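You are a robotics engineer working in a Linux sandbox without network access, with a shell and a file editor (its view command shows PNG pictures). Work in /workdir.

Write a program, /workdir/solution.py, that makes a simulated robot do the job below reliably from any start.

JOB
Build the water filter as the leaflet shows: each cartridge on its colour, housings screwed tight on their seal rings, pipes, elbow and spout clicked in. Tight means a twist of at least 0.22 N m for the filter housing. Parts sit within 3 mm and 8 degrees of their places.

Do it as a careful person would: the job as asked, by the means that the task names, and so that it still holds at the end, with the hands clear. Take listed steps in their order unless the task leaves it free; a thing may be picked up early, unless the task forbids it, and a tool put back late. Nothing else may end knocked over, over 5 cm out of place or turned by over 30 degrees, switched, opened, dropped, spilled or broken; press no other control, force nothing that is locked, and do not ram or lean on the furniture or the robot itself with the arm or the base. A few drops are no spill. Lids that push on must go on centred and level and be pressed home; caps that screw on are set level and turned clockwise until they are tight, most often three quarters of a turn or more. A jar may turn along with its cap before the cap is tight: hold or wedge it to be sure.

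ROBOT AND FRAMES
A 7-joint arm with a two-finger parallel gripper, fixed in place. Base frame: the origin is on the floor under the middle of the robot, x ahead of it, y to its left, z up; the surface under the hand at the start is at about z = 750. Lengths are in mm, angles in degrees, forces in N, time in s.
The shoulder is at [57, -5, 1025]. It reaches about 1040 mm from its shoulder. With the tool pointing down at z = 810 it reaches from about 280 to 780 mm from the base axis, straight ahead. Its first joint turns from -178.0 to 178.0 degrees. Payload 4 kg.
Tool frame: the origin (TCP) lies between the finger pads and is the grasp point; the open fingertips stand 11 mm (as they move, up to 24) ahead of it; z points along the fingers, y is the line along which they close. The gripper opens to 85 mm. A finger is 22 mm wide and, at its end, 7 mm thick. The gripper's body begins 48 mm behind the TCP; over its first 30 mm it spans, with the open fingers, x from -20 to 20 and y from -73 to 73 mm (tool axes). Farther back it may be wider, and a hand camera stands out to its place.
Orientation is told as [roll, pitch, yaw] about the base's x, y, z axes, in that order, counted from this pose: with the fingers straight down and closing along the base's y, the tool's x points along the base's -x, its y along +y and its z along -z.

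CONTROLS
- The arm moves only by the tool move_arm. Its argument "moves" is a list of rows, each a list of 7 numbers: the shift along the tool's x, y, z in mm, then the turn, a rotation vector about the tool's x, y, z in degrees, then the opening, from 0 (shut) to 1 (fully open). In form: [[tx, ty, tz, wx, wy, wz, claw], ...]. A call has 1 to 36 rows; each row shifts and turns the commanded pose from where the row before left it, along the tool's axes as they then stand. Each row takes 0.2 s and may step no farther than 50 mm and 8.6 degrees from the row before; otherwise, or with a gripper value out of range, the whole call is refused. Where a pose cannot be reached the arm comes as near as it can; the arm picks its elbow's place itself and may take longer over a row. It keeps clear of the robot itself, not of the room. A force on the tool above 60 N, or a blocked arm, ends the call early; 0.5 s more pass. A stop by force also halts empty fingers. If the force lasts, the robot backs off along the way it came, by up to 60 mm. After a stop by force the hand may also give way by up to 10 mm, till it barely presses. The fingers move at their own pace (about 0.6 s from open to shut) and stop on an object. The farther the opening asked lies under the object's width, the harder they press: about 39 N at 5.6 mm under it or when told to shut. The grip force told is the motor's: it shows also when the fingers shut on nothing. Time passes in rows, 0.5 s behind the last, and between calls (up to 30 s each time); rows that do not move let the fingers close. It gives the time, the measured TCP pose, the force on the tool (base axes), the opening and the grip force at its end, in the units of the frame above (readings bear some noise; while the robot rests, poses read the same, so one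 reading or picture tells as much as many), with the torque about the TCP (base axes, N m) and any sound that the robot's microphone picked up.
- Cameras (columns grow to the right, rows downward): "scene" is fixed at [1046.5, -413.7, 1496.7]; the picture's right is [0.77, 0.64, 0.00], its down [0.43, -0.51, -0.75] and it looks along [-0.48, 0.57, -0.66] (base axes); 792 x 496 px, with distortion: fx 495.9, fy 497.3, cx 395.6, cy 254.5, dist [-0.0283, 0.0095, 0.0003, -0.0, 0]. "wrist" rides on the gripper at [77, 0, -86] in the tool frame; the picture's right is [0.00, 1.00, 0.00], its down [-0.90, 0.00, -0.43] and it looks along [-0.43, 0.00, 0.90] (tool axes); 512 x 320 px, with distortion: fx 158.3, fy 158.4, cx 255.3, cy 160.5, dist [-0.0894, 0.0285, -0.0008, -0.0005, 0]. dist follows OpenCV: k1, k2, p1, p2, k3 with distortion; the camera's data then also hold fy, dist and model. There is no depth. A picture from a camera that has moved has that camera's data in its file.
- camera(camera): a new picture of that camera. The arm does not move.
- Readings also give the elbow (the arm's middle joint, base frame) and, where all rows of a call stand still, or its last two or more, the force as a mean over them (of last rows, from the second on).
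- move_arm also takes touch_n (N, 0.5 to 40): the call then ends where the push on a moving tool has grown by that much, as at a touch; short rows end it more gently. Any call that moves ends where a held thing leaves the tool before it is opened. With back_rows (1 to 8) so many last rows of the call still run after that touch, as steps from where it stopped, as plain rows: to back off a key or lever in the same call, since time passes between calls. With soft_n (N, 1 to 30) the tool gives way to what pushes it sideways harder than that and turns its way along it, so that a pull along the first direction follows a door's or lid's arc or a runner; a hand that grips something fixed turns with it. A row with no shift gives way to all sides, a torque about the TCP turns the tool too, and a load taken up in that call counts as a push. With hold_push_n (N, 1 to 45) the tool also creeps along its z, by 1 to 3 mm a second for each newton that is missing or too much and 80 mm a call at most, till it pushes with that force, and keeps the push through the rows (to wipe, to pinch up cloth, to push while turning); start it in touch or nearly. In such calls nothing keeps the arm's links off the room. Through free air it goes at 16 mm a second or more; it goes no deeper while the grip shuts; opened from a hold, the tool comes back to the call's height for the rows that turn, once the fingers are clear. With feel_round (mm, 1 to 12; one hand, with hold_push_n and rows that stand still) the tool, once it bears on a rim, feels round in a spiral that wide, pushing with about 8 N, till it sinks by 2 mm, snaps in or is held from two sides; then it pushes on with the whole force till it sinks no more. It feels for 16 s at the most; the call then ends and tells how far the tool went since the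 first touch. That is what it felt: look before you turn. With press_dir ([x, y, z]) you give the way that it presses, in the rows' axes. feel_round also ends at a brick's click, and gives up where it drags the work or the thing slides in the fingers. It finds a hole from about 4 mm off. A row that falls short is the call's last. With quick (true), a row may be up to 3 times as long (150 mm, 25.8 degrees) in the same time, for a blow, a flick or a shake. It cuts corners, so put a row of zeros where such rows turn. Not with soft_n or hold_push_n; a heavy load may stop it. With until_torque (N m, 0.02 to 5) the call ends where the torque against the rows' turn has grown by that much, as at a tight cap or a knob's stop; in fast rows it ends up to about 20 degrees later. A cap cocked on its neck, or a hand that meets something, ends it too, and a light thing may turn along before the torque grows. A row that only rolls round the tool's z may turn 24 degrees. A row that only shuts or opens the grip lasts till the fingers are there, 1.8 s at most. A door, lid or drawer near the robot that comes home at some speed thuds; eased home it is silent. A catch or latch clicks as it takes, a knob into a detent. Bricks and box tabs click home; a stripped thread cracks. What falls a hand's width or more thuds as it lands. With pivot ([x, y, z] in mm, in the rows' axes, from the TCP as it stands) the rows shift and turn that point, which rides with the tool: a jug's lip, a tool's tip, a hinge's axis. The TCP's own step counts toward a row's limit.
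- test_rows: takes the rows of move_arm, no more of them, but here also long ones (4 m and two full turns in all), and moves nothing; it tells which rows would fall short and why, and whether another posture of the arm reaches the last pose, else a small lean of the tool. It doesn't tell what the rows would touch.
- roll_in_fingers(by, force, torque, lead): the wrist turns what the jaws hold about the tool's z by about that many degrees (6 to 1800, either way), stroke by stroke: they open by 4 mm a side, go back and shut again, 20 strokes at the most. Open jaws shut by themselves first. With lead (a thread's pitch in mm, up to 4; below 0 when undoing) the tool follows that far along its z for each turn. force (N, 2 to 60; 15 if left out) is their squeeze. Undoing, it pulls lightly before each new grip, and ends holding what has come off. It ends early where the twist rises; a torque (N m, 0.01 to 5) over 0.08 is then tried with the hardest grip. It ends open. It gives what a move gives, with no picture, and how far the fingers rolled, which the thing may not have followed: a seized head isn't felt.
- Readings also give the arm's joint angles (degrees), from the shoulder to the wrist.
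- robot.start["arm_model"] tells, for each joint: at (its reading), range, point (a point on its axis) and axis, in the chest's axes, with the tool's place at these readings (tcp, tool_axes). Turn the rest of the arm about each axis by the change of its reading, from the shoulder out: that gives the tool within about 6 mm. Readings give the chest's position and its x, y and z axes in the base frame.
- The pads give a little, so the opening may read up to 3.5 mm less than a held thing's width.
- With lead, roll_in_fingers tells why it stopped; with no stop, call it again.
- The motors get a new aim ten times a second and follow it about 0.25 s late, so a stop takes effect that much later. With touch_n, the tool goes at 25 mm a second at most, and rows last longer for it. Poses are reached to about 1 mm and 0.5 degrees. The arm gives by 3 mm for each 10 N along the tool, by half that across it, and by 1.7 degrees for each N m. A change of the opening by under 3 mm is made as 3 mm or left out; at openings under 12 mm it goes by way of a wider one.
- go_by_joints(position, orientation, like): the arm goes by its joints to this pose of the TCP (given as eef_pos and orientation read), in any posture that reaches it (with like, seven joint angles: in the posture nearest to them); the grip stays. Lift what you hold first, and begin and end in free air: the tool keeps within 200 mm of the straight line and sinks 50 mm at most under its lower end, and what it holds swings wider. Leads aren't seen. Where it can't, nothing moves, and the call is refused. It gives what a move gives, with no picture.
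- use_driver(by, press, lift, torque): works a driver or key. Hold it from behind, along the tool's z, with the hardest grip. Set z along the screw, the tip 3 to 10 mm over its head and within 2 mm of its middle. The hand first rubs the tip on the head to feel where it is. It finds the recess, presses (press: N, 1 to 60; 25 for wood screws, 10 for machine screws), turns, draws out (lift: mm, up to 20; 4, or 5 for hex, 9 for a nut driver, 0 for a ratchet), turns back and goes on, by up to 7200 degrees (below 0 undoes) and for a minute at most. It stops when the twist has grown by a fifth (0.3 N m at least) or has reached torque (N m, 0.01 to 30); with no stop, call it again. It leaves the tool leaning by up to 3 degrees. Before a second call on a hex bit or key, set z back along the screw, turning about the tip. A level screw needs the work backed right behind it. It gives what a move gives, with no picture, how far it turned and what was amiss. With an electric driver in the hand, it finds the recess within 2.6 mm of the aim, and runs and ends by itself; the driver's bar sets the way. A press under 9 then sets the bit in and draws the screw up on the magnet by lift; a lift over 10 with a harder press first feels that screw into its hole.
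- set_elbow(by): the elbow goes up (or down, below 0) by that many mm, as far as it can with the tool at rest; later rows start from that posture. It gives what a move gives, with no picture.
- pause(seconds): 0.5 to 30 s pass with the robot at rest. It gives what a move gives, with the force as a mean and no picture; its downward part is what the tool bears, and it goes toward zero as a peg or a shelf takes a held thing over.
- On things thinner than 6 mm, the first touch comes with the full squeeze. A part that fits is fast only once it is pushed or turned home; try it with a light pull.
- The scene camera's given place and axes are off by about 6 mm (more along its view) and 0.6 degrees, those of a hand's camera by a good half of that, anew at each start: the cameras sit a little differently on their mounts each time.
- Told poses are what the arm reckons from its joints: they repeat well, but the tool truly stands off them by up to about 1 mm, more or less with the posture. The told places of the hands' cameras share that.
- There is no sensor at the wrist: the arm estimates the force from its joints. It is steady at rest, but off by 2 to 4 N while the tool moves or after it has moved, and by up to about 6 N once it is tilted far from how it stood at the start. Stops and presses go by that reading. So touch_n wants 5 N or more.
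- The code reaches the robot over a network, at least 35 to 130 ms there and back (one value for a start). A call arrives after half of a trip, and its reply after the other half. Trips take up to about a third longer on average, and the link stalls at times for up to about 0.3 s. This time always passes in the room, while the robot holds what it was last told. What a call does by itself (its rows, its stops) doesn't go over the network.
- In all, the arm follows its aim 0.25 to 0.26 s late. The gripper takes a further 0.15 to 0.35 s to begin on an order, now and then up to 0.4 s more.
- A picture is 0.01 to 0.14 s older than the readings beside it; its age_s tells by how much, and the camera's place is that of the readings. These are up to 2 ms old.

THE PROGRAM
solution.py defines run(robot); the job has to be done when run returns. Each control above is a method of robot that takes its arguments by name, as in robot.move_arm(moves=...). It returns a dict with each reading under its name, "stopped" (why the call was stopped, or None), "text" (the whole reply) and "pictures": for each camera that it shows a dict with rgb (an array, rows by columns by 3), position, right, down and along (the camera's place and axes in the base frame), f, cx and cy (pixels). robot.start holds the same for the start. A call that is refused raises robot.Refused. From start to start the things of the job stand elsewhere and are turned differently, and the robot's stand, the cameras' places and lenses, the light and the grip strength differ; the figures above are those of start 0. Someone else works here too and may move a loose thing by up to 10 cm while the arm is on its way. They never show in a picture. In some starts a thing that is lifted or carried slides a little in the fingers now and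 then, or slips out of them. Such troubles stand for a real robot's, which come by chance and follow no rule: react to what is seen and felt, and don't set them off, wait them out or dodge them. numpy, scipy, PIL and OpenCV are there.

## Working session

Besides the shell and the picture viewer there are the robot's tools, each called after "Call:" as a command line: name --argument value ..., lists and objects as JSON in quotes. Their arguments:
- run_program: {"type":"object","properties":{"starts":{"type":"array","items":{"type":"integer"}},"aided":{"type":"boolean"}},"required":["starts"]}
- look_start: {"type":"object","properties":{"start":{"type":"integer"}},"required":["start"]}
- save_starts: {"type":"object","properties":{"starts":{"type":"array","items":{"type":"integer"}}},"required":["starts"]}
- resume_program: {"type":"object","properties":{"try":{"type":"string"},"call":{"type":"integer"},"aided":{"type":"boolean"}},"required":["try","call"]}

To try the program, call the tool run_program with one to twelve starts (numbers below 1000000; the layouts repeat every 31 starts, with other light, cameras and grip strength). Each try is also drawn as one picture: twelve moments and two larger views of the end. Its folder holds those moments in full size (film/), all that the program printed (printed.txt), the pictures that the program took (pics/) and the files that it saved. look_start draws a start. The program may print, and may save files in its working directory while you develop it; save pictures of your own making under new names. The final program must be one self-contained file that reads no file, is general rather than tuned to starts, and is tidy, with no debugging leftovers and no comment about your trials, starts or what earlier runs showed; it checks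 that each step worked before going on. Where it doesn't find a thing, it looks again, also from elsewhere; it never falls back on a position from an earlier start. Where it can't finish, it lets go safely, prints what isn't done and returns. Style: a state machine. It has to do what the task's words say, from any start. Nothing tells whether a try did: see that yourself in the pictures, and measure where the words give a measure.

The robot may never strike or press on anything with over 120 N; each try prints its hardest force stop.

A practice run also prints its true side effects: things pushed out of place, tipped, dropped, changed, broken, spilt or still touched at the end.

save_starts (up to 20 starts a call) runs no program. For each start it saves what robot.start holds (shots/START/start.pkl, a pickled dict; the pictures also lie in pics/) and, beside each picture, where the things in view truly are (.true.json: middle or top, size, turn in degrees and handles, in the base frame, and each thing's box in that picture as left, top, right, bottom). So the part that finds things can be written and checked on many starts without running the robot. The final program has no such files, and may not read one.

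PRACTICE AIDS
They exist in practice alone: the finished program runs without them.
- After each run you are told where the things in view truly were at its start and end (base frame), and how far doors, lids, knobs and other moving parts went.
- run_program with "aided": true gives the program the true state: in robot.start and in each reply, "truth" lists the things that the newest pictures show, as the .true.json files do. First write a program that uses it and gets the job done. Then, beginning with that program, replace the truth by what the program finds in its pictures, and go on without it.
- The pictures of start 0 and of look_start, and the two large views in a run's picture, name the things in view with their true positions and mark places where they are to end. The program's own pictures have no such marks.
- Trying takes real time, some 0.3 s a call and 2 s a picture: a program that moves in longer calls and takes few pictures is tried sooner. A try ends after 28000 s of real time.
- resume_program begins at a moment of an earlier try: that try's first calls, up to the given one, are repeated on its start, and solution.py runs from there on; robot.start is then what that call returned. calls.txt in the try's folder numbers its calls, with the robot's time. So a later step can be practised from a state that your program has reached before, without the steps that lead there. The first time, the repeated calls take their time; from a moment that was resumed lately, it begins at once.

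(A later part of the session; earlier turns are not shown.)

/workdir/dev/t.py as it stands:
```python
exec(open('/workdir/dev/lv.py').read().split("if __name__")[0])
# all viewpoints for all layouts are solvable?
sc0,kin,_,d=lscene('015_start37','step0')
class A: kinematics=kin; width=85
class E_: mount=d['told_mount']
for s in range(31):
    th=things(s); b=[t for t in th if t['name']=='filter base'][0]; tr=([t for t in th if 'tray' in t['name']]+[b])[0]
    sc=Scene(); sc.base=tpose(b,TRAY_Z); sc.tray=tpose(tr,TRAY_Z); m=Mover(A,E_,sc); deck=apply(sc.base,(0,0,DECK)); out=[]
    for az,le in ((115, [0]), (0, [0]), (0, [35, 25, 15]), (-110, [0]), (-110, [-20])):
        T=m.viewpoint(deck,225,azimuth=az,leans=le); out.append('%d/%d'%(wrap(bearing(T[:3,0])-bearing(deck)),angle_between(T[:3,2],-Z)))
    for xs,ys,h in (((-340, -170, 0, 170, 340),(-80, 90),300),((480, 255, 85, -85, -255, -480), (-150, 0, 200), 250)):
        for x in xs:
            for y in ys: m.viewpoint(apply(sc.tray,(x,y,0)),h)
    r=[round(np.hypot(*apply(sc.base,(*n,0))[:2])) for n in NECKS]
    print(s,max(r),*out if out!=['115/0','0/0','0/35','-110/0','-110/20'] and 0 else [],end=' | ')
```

```bash
cd /workdir; wc -l src/*.py; cat /tmp/t.py; ls dev runs | head -120
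```

```text
    92 src/a_head.py
   123 src/b_shape.py
    47 src/c_parts.py
   247 src/d_view.py
   101 src/d_w_search.py
    67 src/e_hand.py
   248 src/f_arm.py
   135 src/g_kinds.py
   229 src/h_scene.py
   259 src/i_plan.py
   102 src/j_move.py
   569 src/k_machine.py
  2219 total
exec(open('/workdir/dev/lv.py').read().split("if __name__")[0])
run='023_start125'
sc,kin,part,d=lscene(run,'plan138'); sc.tray=shift(552.2,356.7,TRAY_Z)@turn(Z,-47)
P=Planner(sc,kin); t0=time.time()
tr=P.plan(part,Place(sc.base@shift(*OUTLET,38.3),27,True)); g=tr.grasp
print(tr.cost,g and (g.width,g.opening,apply(g.pose,(0,0,fingertip(g.width))).round(),angle_between((part.pose@g.pose)[:3,2],-Z)),time.time()-t0)
dev:
cal18.pkl
cal29.pkl
cam.py
e1.py
e2.py
e3.py
ed.py
ev.sh
f.sh
geo.pkl
geo2.py
geo3.py
geo4.py
geo5.py
geo_base.py
geo_parts.py
geolib.py
hooks.py
lg.sh
lib.py
lv.py
m0.png
m12.png
m18.png
m24.png
m30.png
m6.png
mk.sh
mont.py
sc1.pkl
sc14.pkl
sc16.pkl
sc20.pkl
sc22.pkl
sc24.pkl
sc26.pkl
sc3.pkl
sc5.pkl
sc6.pkl
scene1.pkl
scene14.pkl
scene16.pkl
scene20.pkl
scene22.pkl
scene24.pkl
scene26.pkl
scene3.pkl
scene5.pkl
scene6.pkl
short.py
show.py
sum.py
survey.py
t.py
t1.py
t10.py
t11.py
t12.py
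t13.py
t14.py
t15.py
t2.py
t3.py
t4.py
t5.py
t6.py
t7.py
t8.py
t9.py
truth.py
tsearch.py
v1.py
v2.py
vf.py
vr.py
x2.py
x4.py
x_head.py
xmini.py
z.png
z1.png

runs:
003_start5
004_start0
005_start18
005_start29
006_start1
006_start14
006_start16
006_start20
006_start22
006_start24
006_start26
006_start3
006_start5
006_start6
007_start29
008_start29
008_start60
008_start91
009_start29
009_start60
010_start0
010_start26
010_start29
010_start6
011_start0
012_start0
013_start29
014_start0
014_start16
014_start22
014_start6
015_start34
015_start37
015_start53
015_start88
016_start32
```

```bash
cd /workdir; cat src/a_head.py src/b_shape.py src/c_parts.py
```

```text
"""Build the three-stage water filter of the leaflet.

The hand camera finds every part by its colours and its shape, and measures it again in the fingers.
A state machine takes the parts in the leaflet's order: pipes, elbow, seal rings, cartridges, housings, spout.
Lengths are in mm, angles in degrees, forces in N. A pose is a 4 x 4 matrix in the robot's base frame.
"""
from collections import namedtuple
from copy import copy
from dataclasses import dataclass, field
from enum import Enum, auto
from itertools import combinations, permutations, product, takewhile

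import cv2
import numpy as np
from scipy.optimize import least_squares
from scipy.spatial import KDTree
from scipy.spatial.transform import Rotation

cv2.setNumThreads(1)

# ---------------------------------------------------------------------------------------------- poses

X, Y, Z = np.eye(3)


def unit(v):
    v = np.asarray(v, float)
    return v / np.maximum(np.linalg.norm(v, axis=-1, keepdims=True), 1e-9)


def pose(rotation=np.eye(3), position=(0, 0, 0)):
    out = np.eye(4)
    out[:3, :3], out[:3, 3] = rotation, position
    return out


def shift(x, y=None, z=None):
    return pose(position=x if y is None else (x, y, z))


def turn(axis, angle):
    return pose(Rotation.from_rotvec(unit(axis) * angle, degrees=True).as_matrix())


def twist(six):
    """The pose given by a shift and a rotation vector."""
    return pose(cv2.Rodrigues(np.radians(six[3:6]))[0], six[:3])


def untwist(T):
    return np.r_[T[:3, 3], Rotation.from_matrix(T[:3, :3]).as_rotvec(degrees=True)]


def inverse(T):
    return pose(T[:3, :3].T, -T[:3, :3].T @ T[:3, 3])


def apply(T, points):
    return np.asarray(points, float) @ T[:3, :3].T + T[:3, 3]


def about(point, T):
    """The motion T, carried out about a point instead of the origin."""
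    return shift(point) @ T @ shift(-np.asarray(point, float))


def angle_between(a, b):
    return float(np.degrees(np.arccos(np.clip(unit(a) @ unit(b), -1, 1))))


def aligning(a, b):
    """The smallest turn that takes direction a to direction b."""
    axis = np.cross(a, b)
    return turn(axis if np.linalg.norm(axis) > 1e-9 else np.cross(a, [0.6, 0.48, 0.64]), angle_between(a, b))


def bearing(v):
    return float(np.degrees(np.arctan2(v[1], v[0])))


def heading(angle):
    return np.array([np.cos(np.radians(angle)), np.sin(np.radians(angle)), 0.0])


def wrap(angle):
    return (angle + 180) % 360 - 180


def ramp(value, zero, one):
    return np.clip((value - zero) / (one - zero), 0, 1)


# ---------------------------------------------------------------------------------------------- shapes

WHITE, PALE, GREY, BLACK, CHROME, BLUE, GREEN, RED, SLATE, GROUND, SHADE, CLEAR = range(12)
NOTHING = -1

Rod = namedtuple('Rod', 'start end radius colour bore', defaults=[0.0])


def post(low, high, radius, colour, bore=0.0, at=(0, 0)):
    return Rod((*at, low), (*at, high), radius, colour, bore)


class Shape:
    """A solid made of coloured rods and tubes; blocks are points on further convex pieces, which only take up room."""

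    def __init__(self, rods, blocks=(), backdrop=NOTHING):
        self.rods, self.backdrop = rods, backdrop
        self.start = np.array([rod.start for rod in rods], float)
        span = np.array([rod.end for rod in rods], float) - self.start
        self.length, self.axis = np.linalg.norm(span, axis=1), unit(span)
        self.radius, self.colour, self.bore = (np.array(column) for column in list(zip(*rods))[2:])
        self.section = 2 * self.colour + ((self.colour == CHROME) & (self.radius > 6))  # each must show for a fit to count
        self.pieces = [self.mantle(i, 4.0) for i in range(len(rods))] + list(blocks)
        self.skin = np.vstack(self.pieces)
        self.cores = [self.core(i) for i in range(len(rods))]
        self.middle = (self.skin.min(0) + self.skin.max(0)) / 2
        self.reach = np.linalg.norm(self.skin - self.middle, axis=1).max()

    def circle(self, index, radius, spacing):
        """Radial directions round a rod, about `spacing` apart at that radius."""
        axis = self.axis[index]
        u = unit(np.cross(axis, X if abs(axis[0]) < 0.9 else Y))
        angles = np.linspace(0, 2 * np.pi, 4 * max(2, round(np.pi * radius / spacing / 2)), endpoint=False)
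        return np.outer(np.cos(angles), u) + np.outer(np.sin(angles), np.cross(axis, u))

    def mantle(self, index, spacing):
        """Points on a rod's surface."""
        rod = self.rods[index]
        line = np.linspace(rod.start, rod.end, 2 + int(self.length[index] / spacing / 1.5))
        points = [line[:, None] + rod.radius * self.circle(index, rod.radius, spacing)]
        for radius in np.arange(rod.radius - spacing, rod.bore - 1, -spacing):
            points.append(line[[0, -1], None] + radius * self.circle(index, radius, spacing))
        return np.vstack([ring.reshape(-1, 3) for ring in points])

    def core(self, index):
        """Points well within a rod."""
        rod = self.rods[index]
        line = np.linspace(rod.start, rod.end, 3 + 2 * int(self.length[index] / 8))[1:-1]
        radius = (rod.radius + rod.bore) / 2 if rod.bore else 0.7 * rod.radius
        return (line[:, None] + radius * self.circle(index, radius, 10)).reshape(-1, 3) if rod.radius > 12 else line

    def distance(self, points):
        """The distance of points from the solid; negative inside."""
        offset = np.asarray(points)[:, None] - self.start
        along = np.einsum('nmk,mk->nm', offset, self.axis)
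        radial = np.sqrt(np.maximum(np.einsum('nmk,nmk->nm', offset, offset) - along ** 2, 0))
        across = np.maximum(radial - self.radius, np.where(self.bore > 0, self.bore - radial, -np.inf))
        beyond = np.maximum(-along, along - self.length)
        outside = np.hypot(np.maximum(across, 0), np.maximum(beyond, 0))
        return (outside + np.minimum(np.maximum(across, beyond), 0)).min(1)

    def cast(self, eye, rays):
        """How far unit rays from the eye go until they hit, and the colour that they hit."""
        offset = eye - self.start
        height = np.einsum('mk,mk->m', offset, self.axis)
        offset = offset - height[:, None] * self.axis
        climb = rays @ self.axis.T
        climb = np.where(np.abs(climb) < 1e-6, 1e-6, climb)
        ends = -height / climb, (self.length - height) / climb
        square = np.maximum(1 - climb ** 2, 1e-9)
        nearest = -(rays @ offset.T) / square
        miss = np.einsum('mk,mk->m', offset, offset) - nearest ** 2 * square

        def crossing(radius):
            half = np.sqrt(np.maximum(radius ** 2 - miss, 0) / square)
            return nearest - half, nearest + half

        (near, far), (bore_near, bore_far) = crossing(self.radius), crossing(self.bore)
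        enter, leave = np.maximum(near, np.minimum(*ends)), np.minimum(far, np.maximum(*ends))
        hollow = (self.bore > 0) & (enter > bore_near) & (enter < bore_far)
        enter = np.where(hollow, bore_far, enter)
        enter = np.where((enter < leave) & (enter > 0), enter, np.inf)
        rows, first = np.arange(len(rays)), enter.argmin(1)
        depth = enter[rows, first]
        colour = np.where(hollow[rows, first], SHADE, self.colour[first])
        return depth, np.where(np.isfinite(depth), colour, self.backdrop)

    def contours(self, eye, spacing):
        """Points on the rods' rims and flanks as seen from the eye, with tangents and the rods' numbers."""
        points, tangents, owners = [], [], []

        def add(new, tangent, owner):
            points.append(new)
            tangents.append(np.broadcast_to(tangent, new.shape))
            owners.append(np.full(len(new), owner))

        for i, rod in enumerate(self.rods):
            start, axis, length = self.start[i], self.axis[i], self.length[i]
            for radius in (rod.radius, rod.bore) if rod.bore else (rod.radius,):
                ring = self.circle(i, radius, spacing)
                for along in (0, length):
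                    add(start + along * axis + radius * ring, np.cross(axis, ring), i)
            toward = (eye - start) - axis * ((eye - start) @ axis)
            cosine = rod.radius / max(np.linalg.norm(toward), 1e-6)
            if cosine < 1:
                count = max(1, round(length * np.linalg.norm(toward) / np.linalg.norm(eye - start) / spacing))
                line = start + np.outer((np.arange(count) + 0.5) / count * length, axis)
                for side in (-1, 1):
                    out = unit(toward) * cosine + side * np.cross(axis, unit(toward)) * np.sqrt(1 - cosine ** 2)
                    add(line + rod.radius * out, axis, i)
        return np.vstack(points), np.vstack(tangents), np.concatenate(owners)


def lattice(xs, ys, zs):
    return np.stack(np.meshgrid(xs, ys, zs, indexing='ij'), -1).reshape(-1, 3).astype(float)


def outline(half_x, half_y, z, spacing):
    """Points round a level rectangle."""
    xs, ys = (np.linspace(-half, half, 2 + int(2 * half / spacing)) for half in (half_x, half_y))
    return np.vstack([lattice(xs, [-half_y, half_y], [z]), lattice([-half_x, half_x], ys[1:-1], [z])])


# ---------------------------------------------------------------------------------------------- the kit

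TABLE_Z, TRAY_Z = 749.7, 754.7

# The base's frame lies under its middle, with x from IN to OUT and the sockets on the -y side.
DECK, SOCKET_TOP, NECK_TOP = 36.0, 50.0, 53.0
BASE_HALF = np.array([155.0, 64.0])
PIPE_SEATS, INLET, OUTLET = ((-42.5, -42), (42.5, -42)), (-132, -42), (132, -42)
NECKS = ((-85, 22), (0, 22), (85, 22))
STEM, STEM_RADIUS = 11.7, 4.2

PORTS = ([post(DECK, SOCKET_TOP, 8.6, BLUE, 4.6, (x + dx, y)) for x, y in PIPE_SEATS for dx in (-20, 20)]
         + [post(DECK, SOCKET_TOP, 8.5, GREY, 4.9, at) for at in (INLET, OUTLET)]
         + [post(DECK, NECK_TOP, 23.5, WHITE, 20.1, at) for at in NECKS])
BASE = Shape(PORTS + [post(DECK, DECK + 0.1, port.bore, SHADE, at=port.start[:2]) for port in PORTS], backdrop=WHITE,
             blocks=[np.vstack([lattice(np.linspace(-155, 155, 45), np.linspace(-64, 64, 19), [DECK])]
                               + [outline(*BASE_HALF, z, 7) for z in (0, 9, 18, 27)])])

# The tray's frame lies on its floor, with the rails for the rings on the -y side.
TRAY_HALF, RAIL_TOP, HOLDER = np.array([370.0, 160.0]), 9.4, (325, 124.5)
STANDS = ([post(0, 11, 8.5, SLATE, 4.8, at) for at in ((-245, 115), (-205, 115), (-245, 45), (-205, 45), (-305, 95))]
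          + [post(0, 36, 13.5, SLATE, 10.5, HOLDER)])
TRAY = Shape(STANDS + [Rod((x - 31, y, 7), (x + 31, y, 7), 2, SLATE) for x in (-95, 0, 95) for y in (-104, -72)]
             + [Rod((-368, y, 4), (368, y, 4), 3, SLATE) for y in (-158, 158)]
             + [Rod((x, -158, 4), (x, 158, 4), 3, SLATE) for x in (-368, 368)])

# The leaflet's frame lies on the table under the middle of its lower edge; it leans back toward +y.
LEAFLET_HALF, LEAFLET_LENGTH, LEAFLET_LEAN = 210.0, 297.0, turn(X, -27)
LEAFLET = apply(LEAFLET_LEAN, lattice(np.linspace(-LEAFLET_HALF, LEAFLET_HALF, 43), [0], np.linspace(0, LEAFLET_LENGTH, 31)))
LEAFLET_STAND = lattice(np.linspace(-214, 214, 23), np.linspace(8, 190, 10), [3])

# Each part's frame lies at its lowest point, with z up as it is mounted.
PIPE = Shape([rod for x in (-20, 20) for rod in (post(0, STEM, STEM_RADIUS, PALE, at=(x, 0)),
                                                post(STEM, 34, 7.9, PALE, at=(x, 0)), post(34, 37, 6.6, PALE, at=(x, 0)))]
             + [Rod((-13, 0, 29.2), (13, 0, 29.2), 6.2, BLUE)])
ELBOW = Shape([post(0, STEM, STEM_RADIUS, GREY), post(STEM, 34, 7.9, GREY), post(34, 37, 6.6, GREY),
               Rod((0, 0, 29), (-25.5, 0, 29), 7, GREY), Rod((-25.5, 0, 29), (-29, 0, 29), 7.9, RED)])
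HOOK = [(0, -y, z) for y, z in ((0, 120), (5, 132), (17, 139), (39, 139), (47.5, 133.5), (50.5, 125), (50.5, 111))]
SPOUT = Shape([post(0, 12, STEM_RADIUS, CHROME), post(12, 30, 9.4, CHROME), post(30, 39, 8.4, CHROME), post(39, 42, 6.8, CHROME),
               post(42, 120, 4.8, CHROME)] + [Rod(start, end, 4.8, CHROME) for start, end in zip(HOOK, HOOK[1:])])
RING = Shape([post(0.4, 4.6, 29, RED, 24.3)])
SEDIMENT, CARBON = Shape([post(0, 100, 19.2, PALE, 4.6)]), Shape([post(0, 100, 19.2, BLACK)])
MINERAL = Shape([post(low, high, 19.2, colour, 4.6) for low, high, colour in ((8, 91, GREEN), (99, 100, GREEN), (0, 8, CLEAR), (91, 99, CLEAR))])
HOUSING = Shape([post(0, 8, 27.6, BLUE, 24.5), post(8, 99.5, 26.8, CLEAR, 24.5), post(99.5, 103.5, 27.4, BLUE),
                 post(103.5, 127, 16.9, BLUE)])
```

```bash
cd /workdir; cp -r src src_ctx9; cat src/e_hand.py src/g_kinds.py src/i_plan.py
```

```text
# ---------------------------------------------------------------------------------------------- the hand

FULL_WIDTH, SHUT = 85.0, 2.5


def fingertip(width):
    """How far the fingertips stand ahead of the TCP: the fingers swing forward as they close."""
    return 11 + 0.95 * (np.sqrt(57.15 ** 2 - (width / 2 - 4.9) ** 2) - 43.04)


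def finger_boxes(width):
    """Boxes (lowest corner, highest corner) round both fingers in the tool frame; the pads come first."""
    half, tip = width / 2, fingertip(width)
    boxes = []
    for x, inner, outer, back, front in (
            (11, half, half + 7.5, tip - 20, tip),
            (7.5, half + 5, half + 12.5, tip - 20, tip - 4),
            (11, half, half + 13, tip - 38, tip - 20),
            (14, half + 2, half + 22, tip - 46, tip - 34),
            (20, half + 2, half + 32, tip - 60, tip - 42),
            (20, min(half + 2, 0.5 * half + 6), max(half + 32, 58 + 0.3 * half), -95, tip - 60)):
        boxes += [((-x, inner, back), (x, outer, front)), ((-x, -outer, back), (x, -inner, front))]
    return np.array(boxes)


BODY_BOXES = np.array([
    ((-22, -38, -100), (22, 38, -60)),       # palm
    ((-40, -42, -150), (40, 42, -96)),       # gripper housing
    ((-47, -47, -340), (47, 47, -140)),      # wrist
    ((60, -22, -122), (100, 22, -78)),       # hand camera
    ((30, -15, -140), (80, 15, -102)),       # its bracket
    ((30, -48, -200), (90, 48, -143)),       # sensor head on the wrist
    ((-60, -26, -140), (-30, 26, -88)),      # block opposite the camera
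], float)


def hand_boxes(width):
    return np.vstack([finger_boxes(width), BODY_BOXES])


BOX_MARGINS = np.repeat([1.0, 0.3, 2.0, 3.0, 4.0, 5.0, 8.0], [2] * 6 + [len(BODY_BOXES)])
OWN_MARGINS = np.repeat([-0.5, 5.0], [12, len(BODY_BOXES)])  # toward the part that the hand comes for


def box_corners(boxes):
    picks = np.array([[i, j, k] for i in (0, 1) for j in (0, 1) for k in (0, 1)])
    return boxes[:, picks, np.arange(3)]


def box_distance(boxes, points):
    """The distance from each box to the nearest of the points; negative if one is inside."""
    if not len(points):
        return np.full(len(boxes), np.inf)
    gap = np.maximum(boxes[:, None, 0] - points, points - boxes[:, None, 1])
    return (np.linalg.norm(np.maximum(gap, 0), axis=2) + np.minimum(gap.max(2), 0)).min(1)


def mask_hand(view, tool, width):
    """Mark the pixels that the hand covers."""
    view.free[:] = 1
    for corners in box_corners(np.vstack([finger_boxes(width), BODY_BOXES[:1]])):
        points = np.vstack([(corners[:, None] * (1 - k) + corners * k).reshape(-1, 3) for k in (0, 0.25, 0.5)])
        outline = cv2.convexHull(np.int32(view.project(apply(tool, points)) * 8))
        cv2.fillConvexPoly(view.free, outline, 0, shift=3)
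    view.free = cv2.erode(view.free, np.ones((3, 3), np.uint8))


# ---------------------------------------------------------------------------------------------- kinds of parts

Grasp = namedtuple('Grasp', 'pose width opening cost')  # pose: the tool in the part's frame
Handle = namedtuple('Handle', 'point axis width endwise cost', defaults=[False, 0.0])  # a rod, to be pinched across or by its ends
Effort = namedtuple('Effort', 'skews play')  # how widely grasps are sought, and how much wider than the part the fingers open
Rest = namedtuple('Rest', 'orientation period')  # a way to lie, and the yaw after which that looks the same


def pinches(closing, width, lows, tilts, depths=(11,), at=(0, 0), play=10.0, cost=0.0):
    """Grasps on an upright line of a part, closing along the bearing `closing`.

    The pads touch the line from a height in `lows` upward and pass it by one of `depths`; the tool leans by one of
    `tilts` from straight down.
    """
    across, side = heading(closing), heading(closing + 90)
    grasps = {}
    for low, tilt, depth, roll in product(lows, tilts, depths, (1, -1)):
        sine, cosine = np.sin(np.radians(abs(tilt))), np.cos(np.radians(tilt))
        ahead = min(depth - 11 * cosine, 12 * sine)
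        entry = max(-ahead * sine / max(cosine, 1e-3), (ahead * cosine - 11) / max(sine, 1e-3))
        toward = side if tilt >= 0 else -side
        approach = sine * toward - cosine * Z
        tip = np.array([*at, low - entry]) + ahead * toward
        tool = pose(np.array([np.cross(roll * across, approach), roll * across, approach]).T, tip - fingertip(width) * approach)
        grasps[low, tilt, round(ahead), roll] = Grasp(tool, width, width + play, cost + 0.25 * max(0, 9 - depth))
    return list(grasps.values())


def prods(width, point, line=0, tilts=(0, 10, -10, 20, -20, 30, -30)):
    """Ways to bear on a point from above with the lowest edges of the fingertips, which run along the bearing `line`."""
    tools = [pointing(point, line + side, tilt) @ shift(11 * np.sign(tilt), 0, -fingertip(width)) for side in (90, -90) for tilt in tilts]
    return [Grasp(tool, width, width + 6 * (width > 0), 0.0) for tool in tools]


@dataclass(eq=False)
class Kind:
    name: str
    shape: Shape
    count: int
    twins: list  # turns that leave the part looking the same
    rests: list
    grasps: list
    pushes: tuple = ()  # ways to press the part home
    handles: tuple = ()
    swivels: bool = False  # it can be turned in its socket

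    def __post_init__(self):
        self.round = len(self.twins) > 2
        self.grasps = self.fitting(self.grasps)

    def fitting(self, grasps):
        """The grasps in which the open fingers clear the part."""
        return [grasp for grasp in grasps
                if box_distance(finger_boxes(grasp.opening), apply(inverse(grasp.pose), self.shape.skin)).min() > 1.5]

    def squared(self, T):
        """Of a part's twin poses, the one nearest to its listed way of lying."""
        if self.round:
            return T @ turn(Z, np.degrees(np.arctan2(-T[2, 0], T[2, 1])))
        return max((T @ twin for twin in self.twins), key=lambda each: each[2, 1])

    def nearest_rest(self, T):
        return max(self.rests, key=lambda rest: rest.orientation[2, :3] @ T[2, :3])

    def lying(self, T, floor):
        """The pose in which the part comes to rest when it is let go at T."""
        T = self.squared(T)
        orientation = pose(T[:3, :3]) @ aligning(self.nearest_rest(T).orientation[2, :3], T[2, :3])
        return shift(*apply(T, self.shape.middle)[:2], 0) @ resting(self.shape, orientation, floor)

    def grasps_for(self, T, effort):
        """The standard grasps, and those on the handles that suit the way the part lies, skewed about the handles' axes."""
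        grasps, down = [], -T[2, :3]
        for handle, sense, skew in product(self.handles, (1, -1), effort.skews):
            if abs(down @ handle.axis) < 0.75 and not (skew and handle.endwise):
                level = unit(np.cross(down, handle.axis))
                line = sense * (level if handle.endwise else np.array(handle.axis, float))
                under = unit(down - line * (down @ line)) if not handle.endwise else unit(np.cross(handle.axis, level))
                frame = pose(np.array([np.cross(under, line), under, line]).T, handle.point) @ turn(Z, skew)
                for tilt, depth in product((35, 45, 60, 75, 90)[:5 if sense > 0 else 4], (3.5, 6.5) if skew else DEPTHS[:2]):
                    half = min(11, depth / max(np.sin(np.radians(2 * tilt)), 1e-3))
                    pinched = pinches(0, handle.width, (-half,), (tilt,), (depth,), play=8 if skew else 10, cost=handle.cost + 0.8 + abs(skew) / 20)
                    grasps += [grasp._replace(pose=frame @ grasp.pose) for grasp in pinched if grasp.pose[1, 0] < 0.3]
        return [grasp._replace(opening=min(grasp.opening, grasp.width + effort.play)) for grasp in self.grasps + self.fitting(grasps)]


def turns(count):
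    return [turn(Z, 360 * k / count) for k in range(count)]


UPRIGHT = np.eye(4)
LEANS = np.arange(0, 91, 15)
BOTH_WAYS = np.arange(-90, 91, 15)
DEPTHS = (4.5, 6.5, 11)
RING_WALL = (26.65, 0)
SKEWS = (0, 7, -7, 14, -14, 25, -25)
PLAIN, SKEWED, CRAMPED = Effort((0,), 14), Effort(SKEWS, 14), Effort(SKEWS, 4)

PIPES = Kind('pipe', PIPE, 2, turns(2), [Rest(UPRIGHT, 180), Rest(turn(X, 90), 360)],
             pinches(0, 56, (19,), LEANS, DEPTHS) + pinches(90, 15.8, (19,), (-30, -15, 0, 15, 30), at=(20, 0), cost=5),
             prods(33, (0, 0, 37)),
             [Handle((0, 0, 23), X, 56, True)] + [Handle((x, 0, 10), Z, 15.8) for x in (-20, 20)]
             + [Handle((x, 0, 18.5), Z, 37, True) for x in (-20, 20)])
ELBOWS = Kind('elbow', ELBOW, 1, turns(1), [Rest(turn(X, 90), 360), Rest(turn(X, -90), 360), Rest(UPRIGHT, 360)],
              pinches(90, 15.8, (19,), (-45, -30, -15, 0, 15, 30, 45))
              + pinches(0, 36.9, (20,), BOTH_WAYS, DEPTHS, at=(-10.5, 0), cost=0.3),
              [push for line in (0, 45, 90, 135) for push in prods(0, (0, 0, 37), line)],
              [Handle((0, 0, 9), Z, 15.8), Handle((0, 0, 15), Z, 15.8), Handle((-21, 0, 29), X, 15),
               Handle((0, 0, 18.5), Z, 37, True), Handle((-10.5, 0, 29), X, 36.9, True)], swivels=True)
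SPOUTS = Kind('spout', SPOUT, 1, turns(1), [Rest(turn(Y, 92.4), 360), Rest(turn(Y, -92.4), 360), Rest(UPRIGHT, 360)],
              pinches(90, 18.5, (20,), BOTH_WAYS, DEPTHS)
              + pinches(90, 10, (60,), BOTH_WAYS, DEPTHS, play=14, cost=0.5) + pinches(90, 10, (80,), BOTH_WAYS, DEPTHS, play=14, cost=1)
              + pinches(0, 10, (80, 100), BOTH_WAYS, play=14, cost=1),
              [grasp._replace(width=0) for closing in range(0, 180, 30) for grasp in pinches(closing, 10, (43,), BOTH_WAYS, play=14)],
              [Handle((0, 0, 25), Z, 18.5)] + [Handle((0, 0, z), Z, 10) for z in (60, 90)]
              + [Handle(np.add(a, b) / 2, unit(np.subtract(b, a)), width, cost=width / 2.5)
                 for a, b, width in zip(HOOK, HOOK[1:], (13, 14, 10, 17, 16, 11))],
              swivels=True)
RINGS = Kind('seal ring', RING, 3, turns(24), [Rest(UPRIGHT, 1)],
             pinches(0, 6.8, (0.7,), (0,), at=RING_WALL, play=14)
             + pinches(0, 6.8, (1.3,), (0,), at=RING_WALL, play=14, cost=0.5)
             + pinches(0, 6.8, (2.0,), (-12, 12), (6,), at=RING_WALL, play=14, cost=2),
             prods(0, (32.2, 0, 13), 0, (0, 10, -10, 20, -20)) + prods(0, (25.6, 0, 13), 90, (10, -10)) + prods(0, (26.3, 0, 13), 90, (20, -20)))
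CARTRIDGES = [Kind(name, shape, 1, turns(24) + [shift(0, 0, 100) @ turn(X, 180) @ twin for twin in turns(24)],
                   [Rest(UPRIGHT, 1), Rest(turn(X, 90), 180)],
                   pinches(0, 38.6, (75,), LEANS, play=14) + pinches(0, 38.6, (45,), (75, 90), play=14)
                   + pinches(0, 38.6, (75,), (45, 60, 90), (4,)) + pinches(0, 38.6, (45,), (90,), (4,)))
              for name, shape in (('sediment cartridge', SEDIMENT), ('carbon cartridge', CARBON), ('mineral cartridge', MINERAL))]
HOUSINGS = Kind('housing', HOUSING, 3, turns(24), [Rest(UPRIGHT, 1), Rest(turn(X, 90), 360)],
                pinches(0, 33.8, (113,), (0, 10, 20), play=14) + pinches(0, 33.8, (115,), (30, 38, 45, 52, 60), play=14)
                + pinches(0, 53.6, (60,), (60, 75, 90), (5, 11), play=12, cost=1),
                handles=[Handle((0, 0, 30), Z, 53.6, cost=1), Handle((0, 0, 75), Z, 53.6), Handle((0, 0, 117), Z, 33.8, cost=2)])
KINDS = [HOUSINGS, *CARTRIDGES, RINGS, PIPES, ELBOWS, SPOUTS]


# ---------------------------------------------------------------------------------------------- planning

SAFE_Z = TRAY_Z + 145  # the hand and its load travel above this height, and so above every loose part
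STAND_OFF = 45.0       # the hand comes at a grasp along its fingers from this far
HORIZON = 20.0         # gaps wider than this count as free
REGRASP = 3.0          # the cost of putting a part down and taking one anew
DETOUR = 16.0          # the cost taken for the rest of a way that is not worked out yet

Load = namedtuple('Load', 'shape pose width')  # pose: the part in the tool frame
Place = namedtuple('Place', 'pose rise seat', defaults=[20.0, False])  # rise: how far the way up from it must be free
Hold = namedtuple('Hold', 'cost twin')
Route = namedtuple('Route', 'cost place')
Stroke = namedtuple('Stroke', 'cost grasp tools')
Transfer = namedtuple('Transfer', 'cost thing grasp twin place')
NO_HOLD, NO_ROUTE, NO_TRANSFER = Hold(np.inf, None), Route(np.inf, None), Transfer(np.inf, None, None, None, None)


class Room:
    """The free space round the hand and its load."""

    def __init__(self, scene, kinematics, *without):
        self.scene, self.kinematics = scene, kinematics
        self.points = scene.obstacles(*without)

    def hand_gap(self, tool, width):
        """How much room the hand has to spare; negative if it is too near to something."""
        boxes = hand_boxes(width)
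        corners = apply(tool, box_corners(boxes))
        gaps = (corners[..., 2] - self.scene.floor(corners)).min(1)
        if (gaps > BOX_MARGINS).all():
            near = apply(inverse(tool), self.points[self.points[:, 2] > corners[..., 2].min() - HORIZON])
            near = near[((near > boxes[:, 0].min(0) - HORIZON) & (near < boxes[:, 1].max(0) + HORIZON)).all(1)]
            gaps = np.minimum(gaps, box_distance(boxes, near))
        return min((gaps - BOX_MARGINS).min(), HORIZON)

    def part_gap(self, shape, T):
        near = self.points[np.linalg.norm(self.points - apply(T, shape.middle), axis=1) < shape.reach + HORIZON]
        return min(shape.distance(apply(inverse(T), near)).min(), HORIZON) if len(near) else HORIZON

    def above(self, tool, width, load=None, extra=0.0):
        """The pose raised to the travelling height, and drawn in if it is then out of reach."""
        points = box_corners(hand_boxes(width)).reshape(-1, 3)
        if load:
            points = np.vstack([points, apply(load.pose, load.shape.skin[::5])])
        return self.kinematics.within_reach(raised(tool, max(0.0, SAFE_Z - apply(tool, points)[:, 2].min()) + extra))

    def overhead(self, tool, width, load=None):
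        """The same, but raised further where something tall is near."""
        for extra in range(0, 240, 15):
            high = self.above(tool, width, load, extra)
            if self.hand_gap(high, width) > 10 and not (load and self.part_gap(load.shape, high @ load.pose) < 8):
                return high
        raise Trouble('there is no free way')

    def access(self, shape, tool, grasp, rise):
        """The cost of taking or leaving a part with the tool there: open along the fingers, and upward with the part."""
        gap = self.hand_gap(tool, grasp.opening)
        if gap < 0:
            return np.inf
        back, lifted = backed(tool, STAND_OFF), raised(tool, rise)
        high_back, high = self.above(back, grasp.opening), self.above(lifted, grasp.width)
        if self.kinematics.solve(high_back, back, tool, lifted, high) is None:
            return np.inf
        way_in = [tool] + straight(tool, back, 23) + straight(back, raised(high_back, 40), 30)
        own = np.vstack([apply(inverse(T) @ tool @ inverse(grasp.pose), shape.skin[::3]) for T in way_in])
        if (box_distance(hand_boxes(grasp.opening), own[own[:, 2] < fingertip(grasp.opening)]) < OWN_MARGINS).any():
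            return np.inf
        for T in straight(tool, back, 23) + straight(back, high_back) + straight(tool, lifted, 35) + straight(lifted, high):
            gap = min(gap, self.hand_gap(T, grasp.opening))
            if gap < 0:
                return np.inf
        return 1.5 * float(ramp(gap, 4, 0))

    def hold(self, kind, place, grasp, twins=None):
        """The cheapest of the twin ways to hold a part at a place by a grasp; one that swivels fits its seat any way round."""
        options, twins = [], [(twin, 0.0) for twin in twins or kind.twins]
        if place.seat and kind.swivels:
            twins += [(turn(Z, yaw), REGRASP + abs(yaw) / 120) for yaw in range(-165, 181, 15) if yaw]
        for twin, extra in twins:
            tool = place.pose @ twin @ grasp.pose
            stretch = self.kinematics.stretch(np.array([tool, raised(tool, place.rise)])).max()
            lean = angle_between(tool[:3, 2], -Z)
            joints = self.kinematics.solve(tool) if lean < 70 and stretch < self.kinematics.span else None
            if joints is not None:
                strain = ramp(stretch, self.kinematics.span - 25, self.kinematics.span) + abs(joints[0, 2]) / 60
                strain += REGRASP * sum(np.linalg.norm(untwist(inverse(snag) @ tool)) < 25 for snag in self.scene.snags)
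                options.append(Hold(extra + (lean / 45) ** 2 + 0.7 * (joints[0, 6] / 160) ** 2 + strain, twin))
        best = NO_HOLD
        for cost, twin in sorted(options, key=lambda option: option.cost):
            if cost < best.cost:
                cost += self.access(kind.shape, place.pose @ twin @ grasp.pose, grasp, place.rise)
                best = Hold(cost, twin) if cost < best.cost else best
        return best

    def free_spots(self, kind, count, away_from=None):
        """The roomiest places, well apart, where a part can be put down."""
        spots = self.scene.ground
        spots = spots[(np.abs(np.hypot(*spots[:, :2].T) - 540) < 180)]
        if away_from is not None:
            spots = spots[np.linalg.norm(spots[:, :2] - away_from[:2], axis=1) > 190]
        tall = self.points[self.points[:, 2] > TRAY_Z + 12]
        room = np.minimum(KDTree(tall[:, :2]).query(spots[:, :2])[0], 140)
        flat = KDTree(self.points[:, :2]).query(spots[:, :2])[0]
        room = np.where(flat > min(kind.shape.reach + 6, 45), room + 0.2 * np.minimum(flat, 80), 0)
        chosen = []
        while len(chosen) < count and room.size and room.max() > 50:
            chosen.append(spots[room.argmax()])
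            room[np.linalg.norm(spots - chosen[-1], axis=1) < 90] = 0
        return chosen

    def parking_places(self, kind, T, count, away_from=None):
        """Places to put down a part that is now turned like T: each as it will come to rest, and as it is held now.

        A round part that lies can also be stood up.
        """
        rest = kind.nearest_rest(T)
        as_held = rest.orientation @ aligning(T[2, :3], rest.orientation[2, :3])
        ways = [[turn(Z, yaw) @ rest.orientation, turn(Z, yaw) @ as_held] for yaw in np.arange(0, rest.period, 45)]
        if kind.round and rest.orientation is not UPRIGHT:
            ways.append([UPRIGHT])
        stops = [[Place(shift(*spot[:2], 0) @ resting(kind.shape, orientation, spot[2] + 2 * k)) for k, orientation in enumerate(way)]
                 for spot, way in product(self.free_spots(kind, count, away_from), ways)]
        return [stop for stop in stops if self.part_gap(kind.shape, stop[0].pose) > 4]


class Planner:
    """Chooses the next transfer that brings a part nearer to its goal: directly, by way of a new grasp, or after
    another part has been moved out of the way."""

    def __init__(self, scene, kinematics):
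        self.scene, self.kinematics = scene, kinematics
        self.failed = []  # (kind, grasp) of picks that went wrong

    def room(self, *without):
        return Room(self.scene, self.kinematics, *without)

    def doubt(self, kind, grasp):
        return 2.5 * sum(kind is other and np.abs(untwist(inverse(bad.pose) @ grasp.pose)).max() < 8 for other, bad in self.failed)

    @staticmethod
    def lift(kind):
        """How far a part goes straight up to come free of what it stands in."""
        return 40.0 if kind is SPOUTS else 20.0

    def starts(self, thing, grasps, *without):
        """How each grasp can take the part where it is."""
        room, place = self.room(thing, *without), Place(thing.pose, self.lift(thing.kind))
        return [room.hold(thing.kind, place, grasp) for grasp in grasps]

    def ease(self, thing):
        return min(hold.cost + grasp.cost for grasp, hold in zip(thing.kind.grasps, self.starts(thing, thing.kind.grasps)))

    def cheapest(self, thing, grasps, starts, routes):
        options = [Transfer(hold.cost + grasp.cost + route.cost + self.doubt(thing.kind, grasp), thing, grasp, hold.twin, route.place)
                   for grasp, hold, route in zip(grasps, starts, routes) if np.isfinite(hold.cost + route.cost)]
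        return min(options, key=lambda transfer: transfer.cost, default=NO_TRANSFER)

    @staticmethod
    def route(room, kind, place, grasp, onward=0.0):
        cost, twin = room.hold(kind, place, grasp)
        return NO_ROUTE if twin is None else Route(cost + onward, place._replace(pose=place.pose @ twin))

    def by_way_of(self, room, kind, grasps, routes, stops, usable, limit=np.inf):
        """The routes, bettered for the usable grasps by leaving the part at a stop and taking it anew.

        A stop lists the place where the part comes to rest, then any others at which it may be let go for that.
        """
        better = list(routes)
        takers = sorted(zip(kind.grasps, routes), key=lambda pair: pair[0].cost + pair[1].cost)
        for stop in stops:
            onward = limit
            for grasp, route in takers:
                if grasp.cost + route.cost < onward:
                    onward = min(onward, room.hold(kind, stop[0], grasp).cost + grasp.cost + route.cost)
            for i, (k, place) in product(usable, enumerate(stop)):
                if onward + REGRASP + k < better[i].cost:
                    better[i] = min(better[i], self.route(room, kind, place, grasps[i], onward + REGRASP + k), key=lambda r: r.cost)
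        return better

    def aside(self, thing, away_from, effort=PLAIN):
        """The transfer that takes a part to a free spot."""
        room, grasps = self.room(thing), thing.kind.grasps_for(thing.pose, effort)
        starts = self.starts(thing, grasps)
        usable = [i for i, hold in enumerate(starts) if hold.twin is not None]
        stops = room.parking_places(thing.kind, thing.pose, 2, away_from)
        routes = self.by_way_of(room, thing.kind, grasps, [NO_ROUTE] * len(grasps), stops, usable, 0.0)
        return self.cheapest(thing, grasps, starts, routes)

    def neighbours(self, thing, point):
        """The other loose parts, from the nearest to a point onward."""
        return sorted((other for other in self.scene.things if other is not thing and not other.mounted),
                      key=lambda other: np.linalg.norm(other.middle[:2] - point[:2]))

    def plan(self, thing, goal):
        transfers = (self.plan_with(thing, goal, effort) for effort in (PLAIN, SKEWED, CRAMPED))
        return next((transfer for transfer in transfers if transfer is not NO_TRANSFER), NO_TRANSFER)

    def plan_with(self, thing, goal, effort):
        kind, room, grasps = thing.kind, self.room(thing), thing.kind.grasps_for(thing.pose, effort)
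        routes = [self.route(room, kind, goal, grasp) for grasp in kind.grasps] + [NO_ROUTE] * (len(grasps) - len(kind.grasps))
        for other, height in product(self.neighbours(thing, goal.pose[:3, 3]), np.linspace(0, goal.rise, 3)):
            gap = kind.shape.distance(apply(inverse(raised(goal.pose, height)), other.skin)).min()
            if gap < (120 if all(route is NO_ROUTE for route in routes) else 1):
                return self.aside(other, goal.pose[:3, 3], effort)
        starts = self.starts(thing, grasps)
        best = self.cheapest(thing, grasps, starts, routes)
        if best.cost > (REGRASP + 2) * (2 if kind.swivels else 1):
            usable = [i for i, hold in enumerate(starts) if hold.twin is not None]
            parked = self.by_way_of(room, kind, grasps, routes, room.parking_places(kind, thing.pose, 3), usable, DETOUR)
            best = self.cheapest(thing, grasps, starts, parked)
        return self.after_clearing(thing, grasps, routes, best)

    def push(self, thing, home, twins):
        """The best way to press a part home, and the tool's pose once it is there."""
        room = self.room(thing)
        options = [(room.hold(thing.kind, Place(home), push, twins), push) for push in thing.kind.pushes]
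        hold, push = min(options, key=lambda option: option[0].cost)
        if hold.twin is None:
            raise Trouble(f'the {thing.kind.name} cannot be pressed')
        return push, home @ hold.twin @ push.pose

    def swivel(self, thing, angle):
        """The grasp, and the tool's poses, that turn a seated part by as much of an angle as one stroke can."""
        room, best = self.room(thing), Stroke(np.inf, None, None)
        for grasp, whole in product(thing.kind.grasps_for(thing.pose, SKEWED), (angle, angle - 360 * np.sign(angle))):
            cost = grasp.cost + abs(whole) / 120
            if cost < best.cost:
                cost += room.hold(thing.kind, Place(thing.pose, 0.0), grasp).cost
            if cost < best.cost:
                tools = [thing.pose @ turn(Z, part) @ grasp.pose for part in np.linspace(0, whole, 2 + int(abs(whole) / 6))]
                free = list(takewhile(lambda T: self.kinematics.solve(tools[0], T) is not None and room.hand_gap(T, grasp.width) > 0, tools))
                while len(free) > 1 and np.isinf(room.access(thing.kind.shape, free[-1], grasp, 0.0)):
                    free.pop()
                left = abs(whole) * (len(tools) - len(free)) / (len(tools) - 1)
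                cost += (left > 0) * (REGRASP + left / 15)
                best = Stroke(cost, grasp, free) if len(free) > 1 and cost < best.cost else best
        if best.grasp is None:
            raise Trouble(f'the {thing.kind.name} cannot be turned')
        return best

    def after_clearing(self, thing, grasps, routes, best):
        """The first move of a cheaper plan that takes neighbours out of the way, if there is one."""
        if best.cost < REGRASP:
            return best
        near, routes = self.neighbours(thing, thing.middle)[:4], [route._replace(cost=min(route.cost, DETOUR)) for route in routes]

        def cost_without(*group):
            return self.cheapest(thing, grasps, self.starts(thing, grasps, *group), routes).cost

        ideal, plain = cost_without(*near), cost_without()
        for group in (group for size in (1, 2, 3) for group in combinations(near, size)):
            if ideal + REGRASP * len(group) < min(best.cost, plain):
                cost = cost_without(*group) + REGRASP * (len(group) - 1)
                if cost + REGRASP < min(best.cost, plain):
                    clearing = min((self.aside(other, thing.middle) for other in group), key=lambda transfer: transfer.cost)
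                    best = min(best, clearing._replace(cost=cost + clearing.cost), key=lambda transfer: transfer.cost)
        return best
```

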